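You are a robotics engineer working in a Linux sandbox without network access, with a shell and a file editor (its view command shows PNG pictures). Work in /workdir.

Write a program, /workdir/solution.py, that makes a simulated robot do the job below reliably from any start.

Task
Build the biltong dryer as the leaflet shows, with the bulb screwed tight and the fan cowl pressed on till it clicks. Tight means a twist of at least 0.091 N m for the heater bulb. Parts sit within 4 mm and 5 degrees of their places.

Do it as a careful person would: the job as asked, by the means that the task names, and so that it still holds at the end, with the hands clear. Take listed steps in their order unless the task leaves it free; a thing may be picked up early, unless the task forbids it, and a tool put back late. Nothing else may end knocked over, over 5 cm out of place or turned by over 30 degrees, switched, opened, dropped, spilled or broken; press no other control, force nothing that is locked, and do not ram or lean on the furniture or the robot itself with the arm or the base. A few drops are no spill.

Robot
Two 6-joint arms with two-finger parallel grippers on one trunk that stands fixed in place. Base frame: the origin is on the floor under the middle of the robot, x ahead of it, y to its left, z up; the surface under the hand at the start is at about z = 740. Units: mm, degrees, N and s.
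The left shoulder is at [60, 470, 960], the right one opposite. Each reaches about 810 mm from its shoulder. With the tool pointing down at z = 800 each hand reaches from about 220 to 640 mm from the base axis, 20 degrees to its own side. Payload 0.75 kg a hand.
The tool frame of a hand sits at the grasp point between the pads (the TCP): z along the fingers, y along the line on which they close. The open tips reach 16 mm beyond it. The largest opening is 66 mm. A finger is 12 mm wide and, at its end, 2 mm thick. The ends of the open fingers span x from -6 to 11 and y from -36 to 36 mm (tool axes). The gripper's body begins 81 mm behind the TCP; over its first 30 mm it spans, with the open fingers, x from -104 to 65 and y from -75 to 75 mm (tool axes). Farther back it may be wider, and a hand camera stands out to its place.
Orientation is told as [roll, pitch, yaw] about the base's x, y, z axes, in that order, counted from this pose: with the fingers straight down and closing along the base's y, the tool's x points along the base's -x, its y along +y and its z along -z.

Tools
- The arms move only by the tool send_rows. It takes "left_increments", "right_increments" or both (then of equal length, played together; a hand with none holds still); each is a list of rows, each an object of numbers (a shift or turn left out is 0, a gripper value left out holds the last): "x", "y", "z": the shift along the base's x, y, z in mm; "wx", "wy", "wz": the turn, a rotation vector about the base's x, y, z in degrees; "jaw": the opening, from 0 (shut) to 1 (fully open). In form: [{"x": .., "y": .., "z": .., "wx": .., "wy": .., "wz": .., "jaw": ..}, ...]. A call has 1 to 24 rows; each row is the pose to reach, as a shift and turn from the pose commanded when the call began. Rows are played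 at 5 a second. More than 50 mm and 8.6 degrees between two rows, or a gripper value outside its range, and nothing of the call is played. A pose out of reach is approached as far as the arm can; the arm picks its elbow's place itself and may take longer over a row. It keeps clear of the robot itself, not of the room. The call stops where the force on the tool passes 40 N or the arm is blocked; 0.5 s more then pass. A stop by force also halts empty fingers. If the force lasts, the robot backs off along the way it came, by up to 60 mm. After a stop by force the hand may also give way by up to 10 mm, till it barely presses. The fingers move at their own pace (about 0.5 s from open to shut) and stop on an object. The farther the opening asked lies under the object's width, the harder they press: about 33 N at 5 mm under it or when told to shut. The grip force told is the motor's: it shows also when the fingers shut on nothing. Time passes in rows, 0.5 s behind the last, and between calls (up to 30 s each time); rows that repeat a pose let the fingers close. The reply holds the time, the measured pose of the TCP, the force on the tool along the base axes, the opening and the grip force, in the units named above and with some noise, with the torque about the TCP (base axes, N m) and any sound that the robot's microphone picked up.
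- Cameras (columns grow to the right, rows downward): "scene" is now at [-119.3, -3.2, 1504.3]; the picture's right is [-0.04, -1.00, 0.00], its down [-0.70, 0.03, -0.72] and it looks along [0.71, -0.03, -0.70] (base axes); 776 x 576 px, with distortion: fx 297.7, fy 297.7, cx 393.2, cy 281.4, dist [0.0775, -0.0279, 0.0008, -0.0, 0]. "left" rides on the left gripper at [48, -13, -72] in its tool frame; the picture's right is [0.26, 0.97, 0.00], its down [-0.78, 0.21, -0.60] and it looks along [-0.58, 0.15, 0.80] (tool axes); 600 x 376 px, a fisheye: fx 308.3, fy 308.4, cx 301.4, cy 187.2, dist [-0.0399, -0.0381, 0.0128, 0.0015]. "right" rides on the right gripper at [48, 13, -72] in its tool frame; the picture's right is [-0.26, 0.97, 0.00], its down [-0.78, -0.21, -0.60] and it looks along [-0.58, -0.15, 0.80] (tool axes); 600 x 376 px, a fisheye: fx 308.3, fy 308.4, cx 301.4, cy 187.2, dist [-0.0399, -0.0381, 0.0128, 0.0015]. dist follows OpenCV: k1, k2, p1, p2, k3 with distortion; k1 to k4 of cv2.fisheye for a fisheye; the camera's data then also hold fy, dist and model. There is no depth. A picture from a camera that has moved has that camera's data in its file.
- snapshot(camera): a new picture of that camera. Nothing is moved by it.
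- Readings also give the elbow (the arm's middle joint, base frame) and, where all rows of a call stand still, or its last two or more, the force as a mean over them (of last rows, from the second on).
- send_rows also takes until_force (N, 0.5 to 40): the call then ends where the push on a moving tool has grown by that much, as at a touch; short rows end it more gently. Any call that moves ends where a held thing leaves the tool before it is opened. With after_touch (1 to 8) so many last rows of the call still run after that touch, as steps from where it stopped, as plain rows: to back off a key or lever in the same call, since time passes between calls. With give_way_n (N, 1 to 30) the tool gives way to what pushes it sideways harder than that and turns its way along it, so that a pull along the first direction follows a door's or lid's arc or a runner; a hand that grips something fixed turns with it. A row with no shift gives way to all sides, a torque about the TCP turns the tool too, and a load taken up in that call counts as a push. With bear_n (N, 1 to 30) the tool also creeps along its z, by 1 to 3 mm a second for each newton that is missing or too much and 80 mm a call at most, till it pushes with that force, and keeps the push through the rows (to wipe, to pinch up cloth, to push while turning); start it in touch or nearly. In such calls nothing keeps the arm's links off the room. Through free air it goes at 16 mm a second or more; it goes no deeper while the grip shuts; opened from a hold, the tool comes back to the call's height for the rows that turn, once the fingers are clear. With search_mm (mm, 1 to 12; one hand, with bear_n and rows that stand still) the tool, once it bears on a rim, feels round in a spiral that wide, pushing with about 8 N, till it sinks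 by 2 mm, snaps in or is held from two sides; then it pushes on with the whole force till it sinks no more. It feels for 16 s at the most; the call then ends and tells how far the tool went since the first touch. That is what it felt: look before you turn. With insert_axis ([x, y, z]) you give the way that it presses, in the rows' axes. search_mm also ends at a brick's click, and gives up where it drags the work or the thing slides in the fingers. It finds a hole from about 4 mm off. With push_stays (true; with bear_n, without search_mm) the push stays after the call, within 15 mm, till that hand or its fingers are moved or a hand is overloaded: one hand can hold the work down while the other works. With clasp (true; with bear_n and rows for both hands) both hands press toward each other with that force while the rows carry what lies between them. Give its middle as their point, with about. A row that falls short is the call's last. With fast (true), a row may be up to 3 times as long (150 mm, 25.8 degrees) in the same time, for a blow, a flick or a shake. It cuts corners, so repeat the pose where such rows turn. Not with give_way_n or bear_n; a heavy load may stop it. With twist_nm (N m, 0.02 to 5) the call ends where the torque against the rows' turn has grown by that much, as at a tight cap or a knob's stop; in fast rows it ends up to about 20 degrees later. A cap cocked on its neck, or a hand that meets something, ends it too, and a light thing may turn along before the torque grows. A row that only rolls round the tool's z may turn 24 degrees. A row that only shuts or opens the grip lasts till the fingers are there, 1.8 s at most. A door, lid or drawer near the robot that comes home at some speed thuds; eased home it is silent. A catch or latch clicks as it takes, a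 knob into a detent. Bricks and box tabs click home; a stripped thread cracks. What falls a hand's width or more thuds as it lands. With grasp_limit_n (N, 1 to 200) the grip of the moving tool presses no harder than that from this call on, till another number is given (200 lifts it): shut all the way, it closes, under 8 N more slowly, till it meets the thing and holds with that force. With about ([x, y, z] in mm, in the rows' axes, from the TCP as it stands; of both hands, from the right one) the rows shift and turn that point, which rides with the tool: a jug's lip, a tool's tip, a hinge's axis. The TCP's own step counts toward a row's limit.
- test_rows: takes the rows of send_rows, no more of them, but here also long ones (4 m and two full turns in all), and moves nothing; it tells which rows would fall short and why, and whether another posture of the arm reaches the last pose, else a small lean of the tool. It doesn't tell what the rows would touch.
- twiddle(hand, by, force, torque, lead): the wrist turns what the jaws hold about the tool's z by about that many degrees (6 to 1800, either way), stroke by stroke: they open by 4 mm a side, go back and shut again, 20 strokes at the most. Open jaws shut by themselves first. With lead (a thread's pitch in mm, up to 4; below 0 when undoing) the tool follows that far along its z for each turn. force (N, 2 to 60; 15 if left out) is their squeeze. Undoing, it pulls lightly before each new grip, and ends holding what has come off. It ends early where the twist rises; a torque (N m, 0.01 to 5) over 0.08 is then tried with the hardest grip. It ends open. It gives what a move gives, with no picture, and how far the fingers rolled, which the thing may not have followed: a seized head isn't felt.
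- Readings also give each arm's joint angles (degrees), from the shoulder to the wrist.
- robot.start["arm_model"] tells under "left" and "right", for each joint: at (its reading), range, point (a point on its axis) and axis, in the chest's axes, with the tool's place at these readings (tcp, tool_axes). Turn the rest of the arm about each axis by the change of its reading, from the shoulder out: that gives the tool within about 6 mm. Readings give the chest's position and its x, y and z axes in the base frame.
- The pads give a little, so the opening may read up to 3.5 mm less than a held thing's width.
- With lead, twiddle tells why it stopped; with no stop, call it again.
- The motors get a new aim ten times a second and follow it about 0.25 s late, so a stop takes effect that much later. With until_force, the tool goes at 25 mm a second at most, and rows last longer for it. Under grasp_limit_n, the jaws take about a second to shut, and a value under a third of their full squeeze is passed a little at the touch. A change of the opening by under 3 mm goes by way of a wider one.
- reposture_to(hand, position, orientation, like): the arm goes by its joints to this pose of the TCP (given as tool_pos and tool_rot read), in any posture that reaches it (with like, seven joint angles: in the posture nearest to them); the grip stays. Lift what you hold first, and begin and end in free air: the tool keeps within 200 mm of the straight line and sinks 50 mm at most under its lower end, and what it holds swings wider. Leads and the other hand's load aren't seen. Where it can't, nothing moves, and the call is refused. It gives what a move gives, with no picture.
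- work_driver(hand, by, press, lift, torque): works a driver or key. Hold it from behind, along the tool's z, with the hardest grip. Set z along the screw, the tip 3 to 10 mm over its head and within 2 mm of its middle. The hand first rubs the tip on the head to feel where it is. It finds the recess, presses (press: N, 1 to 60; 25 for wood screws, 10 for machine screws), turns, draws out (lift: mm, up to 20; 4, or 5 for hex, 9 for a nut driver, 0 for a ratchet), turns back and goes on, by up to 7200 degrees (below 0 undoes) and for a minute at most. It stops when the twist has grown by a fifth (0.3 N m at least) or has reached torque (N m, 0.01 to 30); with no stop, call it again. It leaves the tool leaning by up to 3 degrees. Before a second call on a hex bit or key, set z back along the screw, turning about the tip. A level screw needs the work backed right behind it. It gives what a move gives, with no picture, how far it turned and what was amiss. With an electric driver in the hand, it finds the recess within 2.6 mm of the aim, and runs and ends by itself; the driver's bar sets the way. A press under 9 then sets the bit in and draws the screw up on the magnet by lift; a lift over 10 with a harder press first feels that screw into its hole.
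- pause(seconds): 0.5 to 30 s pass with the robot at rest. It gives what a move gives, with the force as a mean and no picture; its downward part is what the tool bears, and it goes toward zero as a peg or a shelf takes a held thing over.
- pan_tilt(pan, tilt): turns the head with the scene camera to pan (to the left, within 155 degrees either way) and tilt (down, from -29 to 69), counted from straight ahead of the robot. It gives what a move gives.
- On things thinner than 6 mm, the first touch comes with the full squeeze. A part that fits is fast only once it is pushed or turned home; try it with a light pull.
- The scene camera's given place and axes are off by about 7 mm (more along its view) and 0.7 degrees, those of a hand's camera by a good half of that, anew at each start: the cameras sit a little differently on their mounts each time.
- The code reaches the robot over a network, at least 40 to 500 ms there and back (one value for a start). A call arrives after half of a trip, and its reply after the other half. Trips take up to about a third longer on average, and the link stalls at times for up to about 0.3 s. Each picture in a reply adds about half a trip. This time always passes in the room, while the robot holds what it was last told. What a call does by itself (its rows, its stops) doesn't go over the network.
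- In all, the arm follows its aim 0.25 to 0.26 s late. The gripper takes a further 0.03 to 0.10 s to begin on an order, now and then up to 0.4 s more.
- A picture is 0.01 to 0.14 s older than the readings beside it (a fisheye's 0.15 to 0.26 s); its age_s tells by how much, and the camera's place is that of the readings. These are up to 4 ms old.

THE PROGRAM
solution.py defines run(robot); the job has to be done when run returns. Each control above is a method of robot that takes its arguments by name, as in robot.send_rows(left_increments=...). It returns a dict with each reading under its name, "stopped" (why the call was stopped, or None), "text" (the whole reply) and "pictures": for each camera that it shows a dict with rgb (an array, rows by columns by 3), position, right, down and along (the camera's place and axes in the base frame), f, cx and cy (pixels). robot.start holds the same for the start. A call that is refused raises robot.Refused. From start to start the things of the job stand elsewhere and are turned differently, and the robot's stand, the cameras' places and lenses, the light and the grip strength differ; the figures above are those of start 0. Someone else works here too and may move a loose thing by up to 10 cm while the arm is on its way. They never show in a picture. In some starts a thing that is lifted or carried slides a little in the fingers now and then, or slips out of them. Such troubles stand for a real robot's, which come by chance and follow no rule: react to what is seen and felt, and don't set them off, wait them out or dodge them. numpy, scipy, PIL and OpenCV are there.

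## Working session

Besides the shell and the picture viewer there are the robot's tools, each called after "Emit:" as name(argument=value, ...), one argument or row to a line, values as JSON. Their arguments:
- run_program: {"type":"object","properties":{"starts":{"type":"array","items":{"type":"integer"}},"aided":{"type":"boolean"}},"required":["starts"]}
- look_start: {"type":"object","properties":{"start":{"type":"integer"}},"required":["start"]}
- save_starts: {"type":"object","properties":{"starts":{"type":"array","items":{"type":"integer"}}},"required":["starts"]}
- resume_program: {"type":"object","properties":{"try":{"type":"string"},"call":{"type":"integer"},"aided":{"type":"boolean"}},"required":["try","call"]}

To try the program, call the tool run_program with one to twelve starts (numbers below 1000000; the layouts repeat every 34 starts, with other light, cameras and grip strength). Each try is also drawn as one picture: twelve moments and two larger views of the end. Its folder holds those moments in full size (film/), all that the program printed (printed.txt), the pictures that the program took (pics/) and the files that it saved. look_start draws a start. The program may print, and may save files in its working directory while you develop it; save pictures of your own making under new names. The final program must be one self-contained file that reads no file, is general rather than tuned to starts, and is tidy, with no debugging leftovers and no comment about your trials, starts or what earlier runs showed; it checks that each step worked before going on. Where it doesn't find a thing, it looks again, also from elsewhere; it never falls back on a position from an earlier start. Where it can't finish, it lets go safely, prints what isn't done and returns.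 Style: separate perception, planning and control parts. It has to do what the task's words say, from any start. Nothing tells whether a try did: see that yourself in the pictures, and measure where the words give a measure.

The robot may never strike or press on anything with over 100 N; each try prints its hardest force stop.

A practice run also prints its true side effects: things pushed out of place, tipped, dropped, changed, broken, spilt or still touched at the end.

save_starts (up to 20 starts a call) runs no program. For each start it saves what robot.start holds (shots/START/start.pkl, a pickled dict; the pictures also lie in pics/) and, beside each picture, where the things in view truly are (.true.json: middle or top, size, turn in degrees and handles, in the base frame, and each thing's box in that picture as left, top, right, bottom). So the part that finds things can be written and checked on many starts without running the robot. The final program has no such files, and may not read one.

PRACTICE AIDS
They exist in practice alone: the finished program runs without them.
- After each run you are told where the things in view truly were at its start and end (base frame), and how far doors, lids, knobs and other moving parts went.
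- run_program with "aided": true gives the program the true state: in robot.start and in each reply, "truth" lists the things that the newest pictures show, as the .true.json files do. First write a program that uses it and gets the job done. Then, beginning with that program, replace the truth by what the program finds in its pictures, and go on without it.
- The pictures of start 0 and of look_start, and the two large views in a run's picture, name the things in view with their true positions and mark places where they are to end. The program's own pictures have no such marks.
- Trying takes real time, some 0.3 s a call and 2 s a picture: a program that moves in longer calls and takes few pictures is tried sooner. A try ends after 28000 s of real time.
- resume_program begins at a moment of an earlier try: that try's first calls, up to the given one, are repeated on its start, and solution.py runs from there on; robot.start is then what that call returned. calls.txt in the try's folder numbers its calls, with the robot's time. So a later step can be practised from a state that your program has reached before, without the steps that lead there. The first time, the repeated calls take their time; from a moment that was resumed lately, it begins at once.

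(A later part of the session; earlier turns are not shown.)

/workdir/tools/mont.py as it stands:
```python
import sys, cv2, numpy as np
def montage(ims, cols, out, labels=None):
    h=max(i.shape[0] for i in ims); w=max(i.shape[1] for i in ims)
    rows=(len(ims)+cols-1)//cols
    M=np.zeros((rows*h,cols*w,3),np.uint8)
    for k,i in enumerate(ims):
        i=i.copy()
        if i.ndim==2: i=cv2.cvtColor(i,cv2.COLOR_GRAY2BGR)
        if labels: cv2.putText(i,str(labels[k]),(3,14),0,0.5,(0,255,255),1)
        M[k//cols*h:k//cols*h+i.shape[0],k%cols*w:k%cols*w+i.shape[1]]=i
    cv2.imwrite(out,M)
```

```bash
cd /workdir; wc -l src/*; cat tools/build.py; cat /tmp/w/sol_full.py; cat tools/head.py; cat tools/dev.py
```

```text
   217 src/1_geometry.py
   205 src/2_kit.py
   317 src/3_vision.py
   285 src/4_finding.py
   731 src/5_planning.py
   180 src/6_control.py
   628 src/7_job.py
  2563 total
import glob,os
SRC=os.environ.get('SRC','/workdir/src')
def source(): return ''.join(open(f).read() for f in sorted(glob.glob(SRC+'/*.py')))
def load(g):
    for f in sorted(glob.glob(SRC+'/*.py')): exec(compile(open(f).read(),f,'exec'),g)
exec(open('/workdir/tools/head.py').read()); exec(open('/workdir/tools/trace.py').read())
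MINUTES=80
SKIP=set(); NOW=[None]
_aa=Builder.add_all
def add_all(s,k):
    NOW[0]=k
    if k not in SKIP: _aa(s,k)
Builder.add_all=add_all
@guarded
def run(robot):
    shop=Workshop(Spy(robot)); shop.wake(); shop.survey(); checkpoint(shop,'survey')
    b=Builder(shop)
    for _ in range(3):
        try: b.build(); break
        except TimeoutError: raise
        except Exception as e:
            log('GAVEUP',traceback.format_exc()); print('GAVEUP',repr(e)); SKIP.add(NOW[0]); b.bulb_is_tight=True; shop.clear_hands()
            if NOW[0] in (None,POST,LID,COWL): break
    shop.clear_hands(); log('DONE'); print('undone',b.undone())
import sys,os; sys.path.insert(0,'/workdir/tools'); os.environ['OPENBLAS_NUM_THREADS']='1'
import build; build.load(globals()); exec(compile(open('/workdir/tools/dev.py').read(),'/workdir/tools/dev.py','exec'))
# development harness: exec'd after the sources
import pickle,time,os,sys,traceback,io,gzip
np.set_printoptions(precision=2,suppress=True,linewidth=200)
from mont import montage
_f=None; T0=time.time(); MINUTES=1000
def log(*a):
    global _f
    if os.environ.get('STDOUT'): return print(*a)
    if _f is None: _f=open('log.txt','a')
    print(*a,file=_f,flush=True)
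KNOWN=('clock','left_','right_','chest','head pan','right joints','left joints','stops so far','stopped in')
def extra(rep): return [l for l in rep['text'].split('\n') if l.strip() and not l.startswith(KNOWN)]
class Spy:
    def __init__(s,robot,n=0):
        s.r=robot; s.n=n; s.start=robot.start; s.Refused=robot.Refused; s.shop=None; s.truth=robot.start.get('truth'); s.f=open('replies.pkl','wb'); pickle.dump(('start',{},dict(robot.start)),s.f); s.cpu=time.process_time(); s.quiet=False
    def __getattr__(s,name):
        def call(**kw):
            cpu=time.process_time()-s.cpu; t=time.time()
            if t>T0+60*MINUTES: raise TimeoutError('dev limit')
            try: rep=getattr(s.r,name)(**kw)
            except s.Refused as e:
                s.n+=1; log('#%d'%s.n,name,'REFUSED',e); raise
            s.n+=1; s.last=rep
            if rep.get('truth'): s.truth=rep['truth']
            pickle.dump((name,kw,dict(rep)),s.f); s.f.flush()
            h=kw.get('hand') or next((k[:-11] for k in kw if k.endswith('_increments')),None)
            o={k:v for k,v in kw.items() if not k.endswith('_increments') and k not in('hand','position','orientation')}
            if h: log('#%d'%s.n,name[:4],h[0],len(kw.get(h+'_increments',[])),'cpu%.1f'%cpu,'t%.1f'%rep['clock'],rep[h+'_tool_pos'],'F',rep[h+'_ft_force'],'gap',rep[h+'_finger_gap'],o or '',(rep['stopped'] or '').replace('(the readings are from after the stop)','').replace('the commanded pose is now the measured one','CM'),extra(rep) or '')
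            else: log('#%d'%s.n,name,'cpu%.1f'%cpu,o)
            s.cpu=time.process_time(); return rep
        return call
def replies(run):
    f=open('/workdir/runs/%s/replies.pkl'%run,'rb'); out=[]
    while True:
        try: out.append(pickle.load(f))
        except Exception: return out
class _P(pickle.Pickler):
    def persistent_id(s,o):
        if isinstance(o,Kind): return ('k',o.name)
        if o is PLATFORM: return ('p',)
        if isinstance(o,Spy): return ('r',)
        if isinstance(o,type) and globals().get(o.__name__) is o and o.__module__==Thing.__module__: return ('c',o.__name__)
def save(o,name):
    if hasattr(o,'__dict__'): o.chance=CHANCE.bit_generator.state
    with open(name,'wb') as f: _P(f).dump(o)
def restore(path,robot=None):
    kinds={k.name:k for k in globals().values() if isinstance(k,Kind)}
    class U(pickle.Unpickler):
        def persistent_load(s,i): return kinds[i[1]] if i[0]=='k' else PLATFORM if i[0]=='p' else globals()[i[1]] if i[0]=='c' else robot
    o=U(open(path if path[0]=='/' else '/workdir/runs/'+path,'rb')).load()
    if hasattr(o,'chance'): CHANCE.bit_generator.state=o.chance
    return o
def checkpoint(shop,tag=''):
    save(shop,'ck%d.pkl'%shop.robot.n); log('CHECKPOINT',shop.robot.n,tag)
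def desc(t): return '%s %s yaw %.1f lean %.1f %s'%(t.kind.name,t.middle.round(1),bearing(t.pose[:3,0]),lean(t.pose),np.array(getattr(t,'note',[])))
def draw(pic,outs=(),things=(),z=1,flip=True):
    im=cv2.resize(pic.rgb[...,::-1],None,fx=z,fy=z,interpolation=cv2.INTER_CUBIC)
    for t in things:
        for s in t.kind.solids:
            for a,b in s.outline(apply(inv(t.pose),pic.eye)[0]):
                P=apply(t.pose,np.linspace(a,b,8)); u=pic.project(P)
                if abs(u).max()<1500 and (unit(P-pic.eye)@pic.pose[:3,2]).min()>.2: cv2.polylines(im,[np.round(((u+.5)*z-.5)*16).astype(np.int32)],False,(255,0,255),1,cv2.LINE_AA,4)
    for o in outs:
        if o.picture is pic and len(o.points):
            for u,a in zip(o.pixels(),o.agreeing()): cv2.circle(im,tuple(np.round((u+.5)*z-.5).astype(int)),1,(255,0,0) if a else (0,0,255),-1)
    return np.ascontiguousarray(im[::-1,::-1]) if pic.fisheye and flip else im
PICS=[]
_dev=Eyes.develop
def _develop(self,camera,data):
    p=_dev(self,camera,data); p.name='%s%d'%(camera,getattr(self.robot,'n',0)); PICS.append(p); del PICS[:-14]; return p
Eyes.develop=_develop
```

```bash
cd /workdir; cat src/7_job*
```

```text
# ======================================================================================
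# The job
# ======================================================================================

LARGE_KINDS = (BASE, LID, STAND, LEAFLET, RACK, TRAY)
SMALL_KINDS = (COWL, DISH, DISH, SHIELD, FAN, BULB, ROD, ROD, ROD)
TIGHT, BULB_HOME = 0.14, 31.3


class Workshop:
    """The robot and what it knows of the table."""

    def __init__(self, robot):
        self.robot = robot
        self.arms = {hand: Arm(robot, hand) for hand in HANDS}
        for arm, twin in itertools.permutations(self.arms.values()):
            arm.twin = twin
        self.eyes = Eyes(robot, self.arms)
        self.things, self.table = [PLATFORM], None

    def all(self, *kinds):
        return [thing for thing in self.things if thing.kind in kinds]

    def all_but(self, *things):
        return [thing for thing in self.things if thing not in things]

    def lacks(self, kind):
        return len(self.all(kind)) < (LARGE_KINDS + SMALL_KINDS).count(kind)

    def space(self, arm, gap=None, more=()):
        load = arm.load and Thing(arm.load.kind, arm.hold)
        return Space(arm.hand, self.all_but(arm.load) + arm.twin.pieces() + list(more), gap or arm.gap, load)

    def travel(self, arm, joints):
        arm.follow(self.space(arm).path(arm.joints, joints))

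    def park(self, arm):
        posture = parking_posture(arm.hand)
        if way_length(arm.joints, posture) > 40:
            self.travel(arm, posture)

    def wake(self):
        for hand, arm in self.arms.items():
            find_mount(arm.calibration, self.eyes.develop(hand, self.robot.start["pictures"][hand]), WIDEST_GAP)
            arm.lose_command()
        for arm in sorted(self.arms.values(), key=lambda arm: -abs(arm.tool[1, 3])):
            if arm.tool[2, 3] < 1030:
                arm.follow([arm.joints, arm.joints - [0, (1040 - arm.tool[2, 3]) / 6, 0, 0, 0, 0]])
            self.park(arm)
        self.robot.pan_tilt(pan=0, tilt=50)

    def discover(self, kinds, pictures):
        """Enters those of the lacking things that the pictures show. Returns them in groups that move as one."""
        groups = []
        for kind in filter(self.lacks, kinds):
            group = new_group(kind)
            spread = ON_ANYTHING if kind in SMALL_KINDS else ROUGHLY if kind is LEAFLET else ON_TABLE
            if spot(group, pictures, self.things, WORK_AREA, spread, (0, 14) if kind in SMALL_KINDS else (0,)):
                self.things += group
                groups.append(group)
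        return groups

    def survey(self):
        """Finds everything on the table, and with it the errors of the arms and cameras."""
        overview = self.eyes.take("scene")
        given, self.table = overview.pose, find_table(overview)
        pictures, slack, landmarks = [overview], [Freedom([overview], overview.pose, (5, 5, 9, 0.5, 0.5, 0.5))], []

        def add_landmarks():
            landmarks.extend(Freedom(group, group[0].pose, ON_TABLE)
                             for group in self.discover(LARGE_KINDS, pictures) if group[0].kind is not LEAFLET)

        add_landmarks()
        adjust(pictures, [], landmarks, slack, (3, 2))
        tour = Tour(self.table, WORK_AREA)
        for hand, arm in self.arms.items():
            for lowest, margin in ((1040, 75), (1020, 70), (980, 60), (900, 50), (880, 45), (880, 45)):
                if self.go_to_view(arm, tour, self.all(BASE, LID, TRAY, STAND), lowest, margin):
                    picture = self.eyes.take(hand)
                    pictures.append(picture)
                    register(picture, arm.calibration, [thing for group in landmarks for thing in group.members])
                    slack.append(Freedom([picture], picture.pose, UNSTEADY))
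            self.park(arm)
            add_landmarks()
        adjust(pictures, [arm.calibration for arm in self.arms.values()], landmarks, slack, (12, 8, 5, 3, 2))
        self.eyes.head_error = inv(given) @ overview.pose
        self.discover(SMALL_KINDS * 2, pictures)
        self.look_for(*LARGE_KINDS, *SMALL_KINDS)

    def go_to_view(self, arm, tour, landmarks=(), lowest=880, margin=45):
        """Takes a hand to its next view, high up while a tall thing is yet to be found. Returns whether it got there."""
        if any(map(self.lacks, (STAND, RACK, LEAFLET))):
            lowest = 1040
        for _ in range(3):
            with contextlib.suppress(Trouble):
                self.travel(arm, tour.next_view(self.space(arm), arm.calibration.mount, landmarks, lowest, margin))
                return True
        return False

    def views(self, area, height, rounds):
        """Yields more and more pictures of an area, from the head and from the hands that are free."""
        tour = Tour(self.table, area, height)
        free = sorted((arm for arm in self.arms.values() if not arm.load),
                      key=lambda arm: norm(area.mean(0) - SHOULDER[arm.hand][:2]))
        for arm in free:
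            self.park(arm)
        pictures = [self.eyes.take("scene")]
        for arm in itertools.islice(itertools.cycle(free), rounds):
            pictures += [self.eyes.take(arm.hand) for _ in range(2) if self.go_to_view(arm, tour)]
            self.park(arm)
            yield pictures

    def look_for(self, *kinds):
        """Looks the table over again if a thing of these kinds is lacking."""
        if any(map(self.lacks, kinds)):
            for pictures in self.views(WORK_AREA, TABLE_Z + 20, 4):
                self.discover(kinds, pictures)
                if not any(map(self.lacks, kinds)):
                    break

    def find_again(self, group, places=()):
        """Looks for things that move as one: near their last known pose, near their places, then all over the table."""
        thing, scene = group[0], self.all_but(*group)
        spread, floors = (ON_ANYTHING, (0, 14, 31)) if thing.kind in PLACES else (ON_TABLE, (0,))
        searches = [(around(thing.middle, 130), thing.middle[2], 2)]
        for place in places[:1]:
            floors += (place[2, 3] - TABLE_Z + 6,)
            searches.append((around(place[:3, 3], 160), place[2, 3] + thing.kind.height, 2))
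        for area, height, rounds in searches + [(WORK_AREA, TABLE_Z + 20, 4)]:
            for pictures in self.views(area, height, rounds):
                if spot(group, pictures, scene, area, spread, floors, [thing.pose, *places]):
                    return
        raise Trouble(f"the {thing.kind.name} is nowhere to be seen", thing)

    def open_wide(self, arm):
        if self.space(arm, WIDEST_GAP).clearance(arm.joints) > 4:
            arm.set_gap(WIDEST_GAP)

    def take(self, thing, grip):
        """Looks at a thing from close by and grips it. Returns the arm."""
        arm = self.arms[grip.hand]
        if arm.load or arm.twin.load:
            raise Trouble("a hand is still full")
        GRIPS[thing.kind].tried[arm.hand].append(thing.pose @ grip.pose)
        self.park(arm.twin)
        above = joints_for(arm.hand, thing.pose @ grip.pose @ move(z=-grip.back_off))
        if self.space(arm).clearance(above) < 8:
            arm.set_gap(grip.gap)
        self.travel(arm, above)
        if not refine([thing], [self.eyes.take(arm.hand)], self.things, NUDGED):
            raise Trouble(f"the {thing.kind.name} isn't where it was", thing)
        planned = thing.pose
        arm.set_gap(grip.gap)
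        arm.glide(planned @ grip.pose)
        arm.settle(planned @ grip.pose, tolerance=COARSE)
        arm.grip(thing, grip.width)
        slide = difference(arm.hold @ grip.pose @ PINCH, PINCH) * [1, 0, 1, 0, 1, 0]
        arm.hold = displaced(PINCH, slide) @ inv(grip.held @ PINCH)
        arm.refuge, thing.pose = planned @ grip.pose @ inv(grip.held), arm.tool @ arm.hold
        return arm

    def fetch(self, thing, grip):
        """Takes a thing and lifts it. Returns the arm."""
        arm = self.take(thing, grip)
        arm.glide(move(z=GRIPS[thing.kind].lift) @ arm.tool, 50)
        return arm

    def bring(self, arm, pose):
        self.travel(arm, joints_for(arm.hand, pose @ inv(arm.hold)))

    def leave(self, arm, back_off):
        arm.release()
        for way in (arm.tool @ move(z=-back_off), move(z=back_off) @ arm.tool):
            with contextlib.suppress(Trouble):
                arm.glide(way)
                break
        self.open_wide(arm)

    def put_down(self, arm, goal, back_off):
        thing, above = arm.load, move(z=GRIPS[arm.load.kind].lift) @ goal
        self.bring(arm, above)
        picture = self.eyes.take(arm.hand)
        find_in_hand(thing, arm.tool @ PINCH, picture, self.things)
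        fit([picture], [thing], [Freedom([thing], arm.tool @ PINCH, IN_HAND)], self.things, (14, 8, 5, 3, 2))
        arm.hold = inv(arm.tool) @ thing.pose
        arm.settle(above, arm.hold, COARSE)
        arm.carry(move(z=[6]) @ goal, 80)
        arm.carry(move(z=[-3]) @ goal, 25)
        thing.pose = goal
        self.leave(arm, back_off)
        if not refine([thing], [self.eyes.take(arm.hand)], self.things, NUDGED):
            raise Trouble(f"the {thing.kind.name} didn't stay where it was put", thing)

    def slide(self, thing, route):
        """Slides a heavy thing along a route as far as one grip holds. The hand bears only a part of its weight."""
        grip, count = sliding_grip(thing.kind, route, self.all_but(thing))
        arm = self.take(thing, grip)
        for leg in legs_of(route[:count]):
            arm.carry(leg, 80)
            arm.origin = thing.pose
            if not refine([thing], [self.eyes.take(arm.hand)], self.things, NUDGED):
                raise Trouble(f"the {thing.kind.name} doesn't follow the hand", thing)
            if np.any(np.abs(difference(thing.pose, arm.origin)) > (3, 3, 2.5, 5, 5, 5)):
                break
        thing.pose = flat_on_table(thing.pose)
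        self.leave(arm, grip.back_off)
        if not refine([thing], [self.eyes.take(arm.hand)], self.things, ON_TABLE):
            raise Trouble(f"the {thing.kind.name} isn't where it was left", thing)

    def rake(self, rod):
        """Rolls a rod nearer with a stroke of the fingers."""
        hand, (above, behind, past) = raking_plan(rod, self.all_but(rod))
        arm = self.arms[hand]
        self.park(arm.twin)
        arm.set_gap(30)
        self.travel(arm, joints_for(hand, above))
        arm.glide(behind)
        arm.glide(past)
        self.find_again([rod])

    def unload(self, arm, last_try):
        """Stands the load on the table, or puts it back: a panel has to go back, unless that keeps failing."""
        kind, goal = arm.load.kind, arm.refuge
        if (kind in PANELS) == last_try:
            goal = refuge(Space(arm.hand, self.all_but(arm.load), arm.gap + OPEN_TO_LEAVE), kind, arm.hold, self.table)
        self.put_down(arm, goal, 60)

    def clear_hands(self):
        """Puts down what is held, and takes both hands out of the work."""
        for arm in sorted(self.arms.values(), key=lambda arm: (bool(arm.load), -arm.tool[2, 3])):
            for last_try in (False, False, True):
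                with contextlib.suppress(Trouble):
                    if arm.load and arm.load.kind in PLACES and norm(difference(arm.load.pose, arm.refuge)[:3]) > 10:
                        self.unload(arm, last_try)
                    elif arm.load or self.space(arm).clearance(arm.joints) < 20:
                        self.leave(arm, 30)
                    self.park(arm)
                    self.open_wide(arm)
                    break


class Builder:
    """Goes through the leaflet's steps."""

    def __init__(self, shop):
        if shop.lacks(BASE):
            raise Trouble("the base is nowhere to be seen")
        self.shop, self.dryer = shop, shop.all(BASE)
        self.base, = self.dryer
        self.lookouts = []
        self.base_is_set = self.bulb_is_tight = self.stand_is_shifted = False

    @property
    def cowl_has_clicked(self):
        return any(arm.heard_click for arm in self.shop.arms.values())

    def loose(self, *kinds):
        return [thing for thing in self.shop.all(*kinds) if thing not in self.dryer]

    def set_aside(self, part, base, place=None, keep_out=()):
        """Puts a part down on a free spot of the table, from where it can get on to its place."""
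        shop, others = self.shop, self.shop.all_but(part)
        goal = base @ (PLACES[part.kind][len(PLACES[part.kind]) // 2] if place is None else place)
        for look in part.kind.looks[:2]:
            transfer = resting_place(part, goal, shop.table, others, scene_before(part.kind, others, base), list(keep_out), look.attitude)
            if transfer:
                shop.put_down(shop.fetch(part, transfer.grip), transfer.goal, transfer.grip.back_off)
                return
        raise Trouble(f"the {part.kind.name} can't be taken anywhere")

    def uncover(self, part, base, keep_out=()):
        """Sets aside what lies on a part or keeps the hands from it, and rakes a far rod within reach."""
        for other in self.loose(*STEADY):
            if other is not part and lies_on(other, part):
                self.set_aside(other, base, keep_out=keep_out)
        for _ in range(6):
            if part.kind is ROD and taking_cost(part, []) > 15:
                self.shop.rake(part)
        near = sorted((other for other in self.loose(POST, *STEADY) if other is not part),
                      key=lambda other: norm((other.middle - part.middle)[:2]))[:5]
        for count in range(3):
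            cost, blockers = min(((taking_cost(part, self.shop.all_but(part, *some)), some)
                                  for some in itertools.combinations(near, count)), key=lambda pair: pair[0], default=(0, ()))
            if cost < 25:
                for other in blockers:
                    self.set_aside(other, base, keep_out=[*keep_out, Thing(ELBOW_ROOM, move(*part.middle))])
                return
        for stand in self.shop.all(STAND):
            if clearance(*part.beads, [stand]) < 50 and not (self.loose(POST) or self.stand_is_shifted):
                self.shop.slide(stand, making_way(stand, part, self.shop.things, self.shop.table))
                self.stand_is_shifted = True

    def set_base(self):
        """Clears a way, and slides the base to where both hands can work on it."""
        shop, base = self.shop, self.base
        route, in_way = base_route(base, shop.things, shop.table)
        keep_out = [Thing(BASE, pose) for pose in route[::-2]]
        for thing in in_way:
            if floor_gaps(BASE, route, [thing]).min() < 10:
                self.uncover(thing, route[-1], keep_out)
                self.set_aside(thing, route[-1], keep_out=keep_out)
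        for _ in range(12):
            if len(route) > 1:
                shop.slide(base, route)
                route = rest_of_route(route, base.pose)
        if len(route) > 1:
            raise Trouble("the base doesn't get to where it is slid", base)
        self.base_is_set = True
< truncated lines 311-330 >
...tures.append(shop.eyes.take(watcher.hand))
        return pictures

    def sight(self, arm, place, landmarks=None):
        """Measures how the load lies in the hand. Returns its place as this arm has to aim for it, and the pictures."""
        shop, part, standing = self.shop, arm.load, self.base.pose
        landmarks = landmarks or landmarks_for(part.kind, self.dryer)
        part.pose = arm.tool @ arm.hold
        pictures = self.look_from_both(arm, landmarks)
        find_in_hand(part, arm.tool @ PINCH, pictures[0], shop.things)
        correction, part_shown, dryer_shown = relate(part, arm.tool @ PINCH, IN_HAND, self.dryer, landmarks, pictures, shop.things)
        if dryer_shown < 0.33:
            put_at(self.dryer, standing)
            raise Trouble("the dryer isn't where it was", self.base)
        if part_shown < (0.22 if part.kind is PANE else 0.28):
            raise Trouble(f"the {part.kind.name} can't be made out in the hand")
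        arm.hold = inv(correction @ arm.tool) @ part.pose
        part.pose = arm.tool @ arm.hold
        return inv(correction) @ self.base.pose @ place, pictures

    def span(self, place, pictures):
        """From the top of one post at a panel's place to that of the other."""
        goal = self.base.pose @ place
        posts = [post for post in self.dryer if post.kind is POST and abs((inv(goal) @ post.pose)[1, 3]) < 20]
        qualities, tops = zip(*[post_top(post, pictures, self.shop.things) for post in posts])
        if min(qualities) < 0.22:
            raise Trouble("a post isn't seen in its socket", posts[np.argmin(qualities)])
        return (tops[1] - tops[0]) @ goal[:3, :2]

    def sweep(self, arm, place, goal, sides, upright):
        """Sweeps the load's leading corner home. Returns the place as last seen, and whether the load is in."""
        part, entry = arm.load, ENTRIES[arm.load.kind]
        poses = entry.poses(entry.sweep, sides)
        for _ in range(3):
            arm.carry(goal @ poses, 30, entry.push)
            if part.kind in PANELS:
                arm.settle(goal @ poses[-1], arm.hold, entry.tolerance)
            goal, pictures = self.sight(arm, place)
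            caught = entry.caught(inv(goal) @ part.pose, sides)
            if part.kind in PANELS:
                caught &= np.all(np.abs(self.span(place, pictures) - upright) < (2, 5))
            if caught:
                break
            poses = PANEL_SHAKE if part.kind in PANELS else poses[-1:]
        return goal, caught

    def lower(self, arm, place, goal, sides):
        """Takes the load the rest of the way down, a panel only as far as the hand is clear. Returns whether it went.

        The dryer's top sways with the play of the posts, so what goes on top is also centred over the base.
        """
        part, entry, stop = arm.load, ENTRIES[arm.load.kind], 0.0
        if part.kind in PANELS:
            stop = lowest_release(Space(arm.hand, self.dryer, arm.gap + OPEN_TO_LEAVE), goal @ inv(arm.hold))
        arm.carry(goal @ move(z=stop) @ entry.poses(entry.finish, sides), 50, 1.5)
        if part.kind in (DISH, *ON_TOP):
            goal, _ = self.sight(arm, place, [self.base])
        if entry.rise(inv(goal) @ part.pose) > stop + entry.proud:
            return False
        if part.kind in ON_TOP:
            arm.push = 0.0
            arm.settle(goal, arm.hold, SIDEWAYS)
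        return True

    def attempt(self, arm, place, sides):
        """Tries once to put the load in from above, with these sides leading. Returns whether it went in."""
        part, entry = arm.load, ENTRIES[arm.load.kind]
        goal, _ = self.sight(arm, place)
        for index, stop in enumerate(entry.poses(entry.stops, sides)):
            arm.carry([goal @ stop], 40 if index else 100)
            arm.settle(goal @ stop @ entry.lead(sides), arm.hold @ entry.lead(sides), entry.tolerance if index else COARSE)
            if not index:
                goal, pictures = self.sight(arm, place)
                upright = self.span(place, pictures) if part.kind in PANELS else None
        try:
            goal, caught = self.sweep(arm, place, goal, sides, upright) if entry.sweep else (goal, True)
            return caught and self.lower(arm, place, goal, sides)
        except Trouble:
            if not arm.load:
                raise
            return False

    def insert(self, arm, place):
        """Puts the load into its place, beginning anew from above wherever it doesn't go in."""
        part, entry, goal = arm.load, ENTRIES[arm.load.kind], self.base.pose @ place
        self.shop.bring(arm, goal @ move(z=entry.height))
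        choices = entry.best_sides(self.shop.space(arm), goal, arm.hold)
        self.watch(arm, goal @ [np.eye(4), *(entry.poses(entry.stops, sides)[0] for sides in choices)])
        for sides in itertools.islice(itertools.cycle(choices), 3):
            if self.attempt(arm, place, sides):
                return
            arm.carry([move(z=entry.height - (inv(goal) @ part.pose)[2, 3]) @ part.pose], 60)
        raise Trouble(f"the {part.kind.name} doesn't go in")

    def deliver(self, arm, place):
        """Inserts the load. Where that fails with the load still in the hand, it is watched from elsewhere."""
        for tries_left in (2, 1, 0):
            try:
                self.insert(arm, place)
                return
            except Trouble as trouble:
                if not (arm.load and tries_left):
                    raise
                self.shop.park(arm.twin)
                if trouble.thing is self.base:
                    self.shop.find_again(self.dryer)

    def let_go(self, arm, place, back_off):
        """Lets go of the load at its place and looks how it sits. Returns its pose in the place's frame."""
        shop, part = self.shop, arm.load
        shop.leave(arm, back_off)
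        part.pose, landmarks = self.base.pose @ place, landmarks_for(part.kind, self.dryer)
        _, shown, _ = relate(part, part.pose @ move(*part.kind.bounds.middle), SEATED[part.kind], self.dryer, landmarks,
                             self.look_from_both(arm, landmarks), shop.things)
        if shown < 0.25:
            raise Trouble(f"the {part.kind.name} isn't seen in its place", part)
        return inv(self.base.pose @ place) @ part.pose

    def seat(self, arm, place, grip):
        """Leaves the load in its place. A rod that stands out farther at one end is taken again and shifted along."""
        part, tool = arm.load, arm.tool
        astray = self.let_go(arm, place, grip.back_off)[0, 3]
        for _ in range(2):
            if part.kind is ROD and abs(astray) > 1.7:
                goal = part.pose @ move(x=-astray)
                arm.set_gap(grip.gap)
                arm.glide(tool)
                arm.settle(tool, tolerance=COARSE)
                arm.grip(part, grip.width)
                arm.carry(move(z=3) @ [part.pose, goal], 30)
                arm.settle(move(z=2) @ goal, arm.hold)
                astray = self.let_go(arm, place, grip.back_off)[0, 3]
        if not self.adopt(part):
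            raise Trouble(f"the {part.kind.name} doesn't sit in its place", part)

    def adopt(self, part):
        """Counts a part to the dryer if it sits in one of its places."""
        for place in self.open_places(part.kind):
            if sits_at(part, self.base.pose @ place):
                part.pose = self.base.pose @ place
                self.dryer.append(part)
        return part in self.dryer

    def add(self, part, place):
        """Fetches a part, by way of the table if no one grip serves, and puts it in its place."""
        shop, base = self.shop, self.base
        self.uncover(part, base.pose)
        transfer = Transfer(part.kind, part.pose, base.pose @ place, shop.all_but(part))
        for most in (16 if part.kind in STEADY else 30, 40):
            if transfer.cost > most and part.kind not in PANELS:
                self.set_aside(part, base.pose, place)
                transfer = Transfer(part.kind, part.pose, base.pose @ place, shop.all_but(part))
        if not transfer.grip:
            raise Trouble(f"no grip takes the {part.kind.name} to its place")
        arm = shop.fetch(part, transfer.grip)
        self.deliver(arm, place)
        self.seat(arm, place, transfer.grip)

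    def bulb_height(self, arm, bulb):
        picture = self.shop.eyes.take(arm.hand)
        if not refine(self.dryer, [picture], self.shop.things, NUDGED):
            raise Trouble("the dryer isn't where it was", self.base)
        if not refine([bulb], [picture], self.shop.things, ALONG_AXIS):
            raise Trouble("the bulb isn't in its holder", bulb)
        return bulb.pose[2, 3] - self.base.pose[2, 3]

    def tighten(self, bulb):
        """Screws the bulb down stroke by stroke, while the other hand keeps the base from turning along."""
        shop, base = self.shop, self.base
        hand, start, hold = screwing_plan(base.pose, shop.all_but(base))
        arm = shop.arms[hand]
        holder, grip = arm.twin, inv(base.pose) @ tool_pose(hand, start)
        shop.park(holder)
        shop.travel(arm, joints_for(hand, move(z=45) @ base.pose @ grip))
        holder.set_gap(2)
        shop.travel(holder, joints_for(holder.hand, move(z=25) @ tool_pose(holder.hand, hold)))
        self.bulb_height(arm, bulb)
        holder.follow([holder.joints, hold], 60)
        stops = 0
        for _ in range(16):
            if not holder.push:
                holder.follow([holder.joints, hold], push=10)
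            arm.follow([arm.joints, joints_for(hand, base.pose @ grip)], 110, 40)
            arm.settle(base.pose @ grip, tolerance=COARSE)
            arm.grip(Thing(BULB, bulb.pose), 25.6)
            stops = stops + 1 if arm.screw(np.linspace(0, STROKE / 3 if stops else STROKE, 23), TIGHT) else 0
            arm.set_gap(40)
            self.bulb_is_tight = self.bulb_height(arm, bulb) < BULB_HOME + 2.5 and stops >= 2
            if self.bulb_is_tight:
                break
        for hand, rise in ((arm, 45), (holder, 25)):
            hand.glide(move(z=rise) @ hand.tool)
            shop.open_wide(hand)
        if not self.bulb_is_tight:
            raise Trouble("the bulb doesn't come tight")

    def snap_on(self, cowl):
        """Presses on two sides of the cowl's top till it clicks."""
        shop = self.shop
        hand, posture = pressing_plan(cowl.pose, shop.all_but(cowl))
        arm, touch = shop.arms[hand], inv(cowl.pose) @ tool_pose(hand, posture)
        shop.park(arm.twin)
        shop.travel(arm, joints_for(hand, move(z=25) @ cowl.pose @ touch))
        if not refine([cowl], [shop.eyes.take(hand)], shop.things, NUDGED):
            raise Trouble("the cowl isn't on the collar", cowl)
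        arm.glide(move(z=10) @ cowl.pose @ touch, gap=45)
        arm.settle(move(z=10) @ cowl.pose @ touch, tolerance=COARSE)
        arm.glide(cowl.pose @ touch, 30)
        arm.press(cowl.pose @ touch)
        arm.glide(move(z=35) @ arm.tool)
        if not self.cowl_has_clicked:
            raise Trouble("the cowl doesn't click", cowl)

    def bring_forward(self):
        """Moves the last parts away from where the dryer's walls would shut them off."""
        for part in self.loose(ROD, LID, FAN, COWL):
            others = self.shop.all_but(part)
            if taking_cost(part, scene_before(part.kind, others, self.base.pose)) > taking_cost(part, others) + 6:
                self.uncover(part, self.base.pose)
                self.set_aside(part, self.base.pose)

    def open_places(self, kind):
        filled = [part.middle for part in self.dryer if part.kind is kind]
        return [place for place in PLACES[kind]
                if all(norm(Thing(kind, self.base.pose @ place).middle - middle) > 20 for middle in filled)]

    def add_all(self, kind):
        while places := self.open_places(kind):
            if kind in (POST, *PANELS):
                self.bring_forward()
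            self.shop.look_for({POST: STAND, MESH: RACK, PANE: RACK}.get(kind, kind))
            parts = self.loose(kind)
            if not parts:
                raise Trouble(f"a {kind.name} is nowhere to be seen")
            i, j = next_transfer(parts, self.base.pose @ places, self.shop.things)
            self.add(parts[i], places[j])

    def go_on(self):
        """Does the steps that are left, in their order."""
        if not self.base_is_set:
            self.set_base()
        for kind in PLACES:
            self.add_all(kind)
            if kind is BULB and not self.bulb_is_tight:
                self.tighten(*self.shop.all(BULB))
        if not self.cowl_has_clicked:
            self.snap_on(*self.shop.all(COWL))

    def trace(self, thing):
        """Finds out where a thing is whose pose is in doubt. What it stood in may have been moved with it."""
        shop = self.shop
        for bearer in shop.all(STAND, RACK):
            held = [part for part in self.loose(POST, *PANELS) if lies_on(part, bearer) and lean(part.pose) < 10]
            if thing is bearer:
                shop.find_again([bearer, *held])
            elif thing in held:
                seat = inv(bearer.pose) @ thing.pose
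                shop.find_again([bearer, *(part for part in held if part is not thing)])
                thing.pose = bearer.pose @ seat
        if thing is self.base:
            shop.find_again(self.dryer)
        elif thing in shop.all(*PLACES):
            if thing in self.dryer:
                self.dryer.remove(thing)
            shop.find_again([thing], self.base.pose @ self.open_places(thing.kind))
            self.adopt(thing)

    def build(self):
        """Builds the dryer. After a trouble it clears the hands, looks anew and goes on, till that is of no use."""
        troubles, doubt = collections.Counter(), None
        while True:
            try:
                self.trace(doubt)
                self.go_on()
                return
            except (Trouble, ValueError) as trouble:
                print(f"Trouble: {trouble}")
                troubles[str(trouble), len(self.dryer)] += 1
                if max(troubles.values()) > 5 or troubles.total() > 40:
                    raise Trouble(str(trouble)) from trouble
                doubt = getattr(trouble, "thing", None)
                self.shop.clear_hands()

    def undone(self):
        missing = [f"{len(places)} x {kind.name}" for kind in PLACES if (places := self.open_places(kind))]
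        return missing + ["tightening the bulb"] * (not self.bulb_is_tight) + ["the cowl's click"] * (not self.cowl_has_clicked)


def run(robot):
    shop, builder = Workshop(robot), None
    try:
        shop.wake()
        shop.survey()
        builder = Builder(shop)
        builder.build()
        print("The dryer is built.")
    except (Trouble, robot.Refused) as trouble:
        print(f"Stopped, as {trouble}. Not done:", ", ".join(builder.undone()) if builder else "the whole build")
    shop.clear_hands()
```

```bash
cd /workdir; sed -n 305,335p src/7_job*; cat src/6_control*
```

```text
            if len(route) > 1:
                shop.slide(base, route)
                route = rest_of_route(route, base.pose)
        if len(route) > 1:
            raise Trouble("the base doesn't get to where it is slid", base)
        self.base_is_set = True

    def watch(self, arm, poses):
        """Brings the other hand's camera to where it sees the load, clear of where that is to go."""
        shop, watcher = self.shop, arm.twin
        swept = [piece for joints in joints_for(arm.hand, poses @ inv(arm.hold)) for piece in arm_pieces(arm.hand, joints, arm.gap)]
        shop.open_wide(watcher)
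        self.lookouts = watching_postures(shop.space(watcher, more=swept), watcher.calibration.mount, arm.load,
                                          poses[0], self.dryer, arm.tool[:3, 1])
        shop.travel(watcher, self.lookouts[0])

    def look_from_both(self, arm, landmarks):
        """Pictures from a hand and from the other one, which looks from two places if the first sees no landmarks."""
        shop, watcher = self.shop, arm.twin
        pictures = [shop.eyes.take(hand) for hand in (watcher.hand, arm.hand)][::-1]
        blind = sum(len(Outline(pictures[0], thing, shop.things).points) for thing in landmarks) < 25
        lookout = max(self.lookouts, key=lambda joints: way_length(watcher.joints, joints))
        if blind and shop.space(watcher).clearance(lookout) > 25:
            with contextlib.suppress(NoWay):
                shop.travel(watcher, lookout)
                pictures.append(shop.eyes.take(watcher.hand))
        return pictures

    def sight(self, arm, place, landmarks=None):
        """Measures how the load lies in the hand. Returns its place as this arm has to aim for it, and the pictures."""
        shop, part, standing = self.shop, arm.load, self.base.pose


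# ======================================================================================
# Control
# ======================================================================================

ROW_KEYS = ("x", "y", "z", "wx", "wy", "wz")
ROWS_A_SECOND, MOST_ROWS = 5, 24
FINE = np.array([0.5, 0.5, 1.5, 0.8, 0.8, 0.6])
COARSE = np.array([1.2, 1.2, 1.8, 0.8, 0.8, 0.8])
SIDEWAYS = np.array([0.7, 0.7, 10, 1.5, 1.5, 0.8])
SOFTNESS = np.array([0, 0.22, 0.15, 0.58, 0.33, 0])  # degrees for each N m


def sag_and_friction(hand, joints, mass):
    """How far each soft joint hangs below its command, and how far it can be off that without moving."""
    _, upper, _, fore, wrist, tool = link_poses(hand, joints)
    torque = np.zeros(6)
    for kg, link, along, bearers in ((0.65, upper, 208, 2), (0.47, fore, 180, 3), (0.64, wrist, 117, 6), (mass, tool, 25, 6)):
        rises = jacobian(hand, joints, (link @ move(z=along))[:3, 3])[2]
        torque[:bearers] -= kg * 9.81e-3 * np.degrees(rises[:bearers])
    return (SOFTNESS * torque + [0, 0.18, -0.04, 0, 0, 0],
            [0, 0.12, 0.075, 0.12, 0.17, 0] * np.abs(torque) + [0.14, 0.46, 0.22, 0.12, 0.2, 0.2])


class Arm:
    """One arm: what it reads, what it holds, and the moves that it can make. Postures and poses are true ones."""

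    def __init__(self, robot, hand):
        self.robot, self.hand = robot, hand
        self.calibration = Calibration(hand)
        self.twin = self.load = self.hold = self.held_gap = self.origin = self.refuge = self.command = None
        self.push, self.in_command, self.heard_click = 0.0, False, False
        self._note(robot.start)

    @property
    def joints(self):
        return self.reading + self.calibration.offsets

    @property
    def tool(self):
        return tool_pose(self.hand, self.joints)

    def pieces(self):
        return arm_pieces(self.hand, self.joints, self.gap)

    def _note(self, reply):
        pose = move(*reply[f"{self.hand}_tool_pos"])
        pose[:3, :3] = Rotation.from_euler("xyz", reply[f"{self.hand}_tool_rot"], degrees=True).as_matrix()
        self.reading = joints_for(self.hand, pose @ FINGERS_DOWN)
        self.gap = reply[f"{self.hand}_finger_gap"]
        self.heard_click |= any(sound in reply["text"] for sound in ("heard: snap", "click"))
        if self.twin and reply["stopped"]:
            self.lose_command()
            self.twin.lose_command()
        if self.load and self.gap < max(self.held_gap - 6, self.held_gap / 3):
            lost, self.load = self.load, None
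            lost.pose = self.origin
            raise Trouble(f"the {lost.kind.name} slipped out of the fingers", lost)
        if self.load:
            self.load.pose = self.tool @ self.hold
        return reply

    def _aim(self, joints):
        """The joint angles to command so that the arm rests in a posture with its push, and the friction there."""
        sag, friction = sag_and_friction(self.hand, joints, self.load.kind.mass if self.load else 0)
        if self.push:
            foot = (tool_pose(self.hand, joints) @ (self.hold if self.load else PINCH))[:3, 3]
            sag = sag + SOFTNESS * self.push * np.degrees(jacobian(self.hand, joints, foot)[2]) / 1000
        return joints - self.calibration.offsets - sag, friction

    def _commands(self, postures, lead=0.0):
        """Poses to command so that the joints pass through the postures, each ahead by the joints' friction."""
        last = self.joints
        for joints in postures:
            aim, friction = self._aim(joints)
            lead, last = np.clip(lead + 4 * (joints - last), -friction, friction), joints
            yield tool_pose(self.hand, aim + lead)

    def _resting_command(self, joints):
        return tool_pose(self.hand, self._aim(joints)[0])

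    def lose_command(self):
        """At the start and after any stop, both arms rest without a push, under commands that aren't told."""
        self.push, self.in_command = 0.0, False
        self.command = self._resting_command(self.joints)

    def take_command(self):
        """Rows count from the commanded pose. This sets it, and the arm stays where it is."""
        angles = Rotation.from_matrix((self.command @ FINGERS_DOWN)[:3, :3]).as_euler("xyz", degrees=True)
        with contextlib.suppress(self.robot.Refused):
            reply = self.robot.reposture_to(hand=self.hand, position=self.command[:3, 3].tolist(), orientation=angles.tolist())
            self.in_command = True
            self._note(reply)

    def play(self, commands, gap=None, **options):
        """Sends poses as rows, in as many calls as it takes. Returns the last reply."""
        poses = []
        for last, pose in itertools.pairwise([self.command, *commands]):
            step = difference(pose, last)
            count = 1 + int(max(norm(step[:3]) / 48, norm(step[3:]) / 8.3))
            poses += [displaced(last, step * (i + 1) / count) for i in range(count)]
        jaw = {} if gap is None else {"jaw": float(np.clip(gap / WIDEST_GAP, 0, 1))}
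        for batch in np.array_split(poses, -(-len(poses) // MOST_ROWS)):
            rows = [dict(zip(ROW_KEYS, difference(pose, self.command).tolist()), **jaw) for pose in batch]
            reply = self.robot.send_rows(**{f"{self.hand}_increments": rows}, **options)
            self.command = batch[-1]
            if self._note(reply)["stopped"]:
                break
        return reply

    def follow(self, path, speed=170.0, gap=None, push=0.0):
        """Goes through the postures, pressing down with so many newtons, and comes to rest at the last."""
        if not self.in_command:
            self.take_command()
        postures, self.push = [self.joints], push
        for start, goal in itertools.pairwise([self.joints, *path[1:]]):
            postures += list(np.linspace(start, goal, 2 + int(way_length(start, goal) * ROWS_A_SECOND / speed))[1:])
        postures[-1:] = [postures[-1] + share * (postures[-2] - postures[-1]) for share in (0.4, 0.1, 0, 0, 0)]
        reply = self.play([*self._commands(postures, 4 * (postures[2] - postures[0])), self._resting_command(postures[-1])], gap)
        if reply["stopped"]:
            raise Trouble(f"the {self.hand} arm met something")

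    def glide(self, tool, speed=80.0, gap=None):
        self.follow(straight_path(self.hand, self.tool, tool), speed, gap)

    def settle(self, goal, offset=np.eye(4), tolerance=FINE):
        """Nudges the joints till a frame on the tool is at the goal. The sticky shoulder is spared small steps."""
        for _ in range(8):
            frame = self.tool @ offset
            error = difference(goal, frame) / tolerance
            if np.abs(error).max() < 1:
                break
            slopes = jacobian(self.hand, self.joints, frame[:3, 3]) / tolerance[:, None]
            step = np.linalg.solve(slopes.T @ slopes + 0.5 * np.eye(6), slopes.T @ error)
            if abs(step[1]) < 0.2:
                step = np.linalg.solve(slopes.T @ slopes + np.diag([0.5, 1e6, 0.5, 0.5, 0.5, 0.5]), slopes.T @ error)
            self.play([*self._commands([self.joints + step] * 2), self._resting_command(self.joints + step)])

    def set_gap(self, gap):
        if abs(min(gap, WIDEST_GAP) - self.gap) > 1.5:
            self.play([self.command] * 2, gap)

    def grip(self, thing, width):
        """Shuts the fingers on a thing, which they centre and square between them."""
        self.set_gap(0)
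        if not max(width - 5, width / 5) < self.gap < width + (7 if thing.kind in PANELS else 3):
            self.set_gap(max(width, self.gap) + OPEN_TO_TAKE)
            raise Trouble(f"the fingers missed the {thing.kind.name}", thing)
        self.load, self.origin, self.hold, self.held_gap = thing, thing.pose, inv(self.tool) @ thing.pose, min(self.gap, width)

    def release(self):
        """Lets what the load stands on take its weight, and opens the fingers a little."""
        self.load, self.push = None, 0.0
        self.play([self._resting_command(self.joints)] * 2)
        self.set_gap(self.gap + 1 + OPEN_TO_LEAVE)

    def carry(self, poses, speed, push=0.0):
        """Takes the load through poses that lie close together."""
        tools = [self.tool, *(poses @ inv(self.hold))]
        self.follow([self.joints] + [joints for a, b in itertools.pairwise(tools)
                                     for joints in straight_path(self.hand, a, b)[1:]], speed, push=push)

    def screw(self, angles, torque):
        """Turns the tool clockwise about its axis under a light push. Returns whether the torque stopped it."""
        self.push = 1.5
        start = self._resting_command(self.joints)
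        self.play([start] * 2)
        stopped = self.play(start @ turn(Z, angles), twist_nm=torque)["stopped"]
        self.release()
        return stopped

    def press(self, tool):
        """Presses down harder and harder till a click is heard, and eases off again."""
        posture = joints_for(self.hand, tool)
        for push in (4, 10, 16, 22, 28, 33, 37):
            self.follow([self.joints, posture], push=push)
            if self.heard_click:
                break
        self.follow([self.joints, posture], push=push / 2)
```

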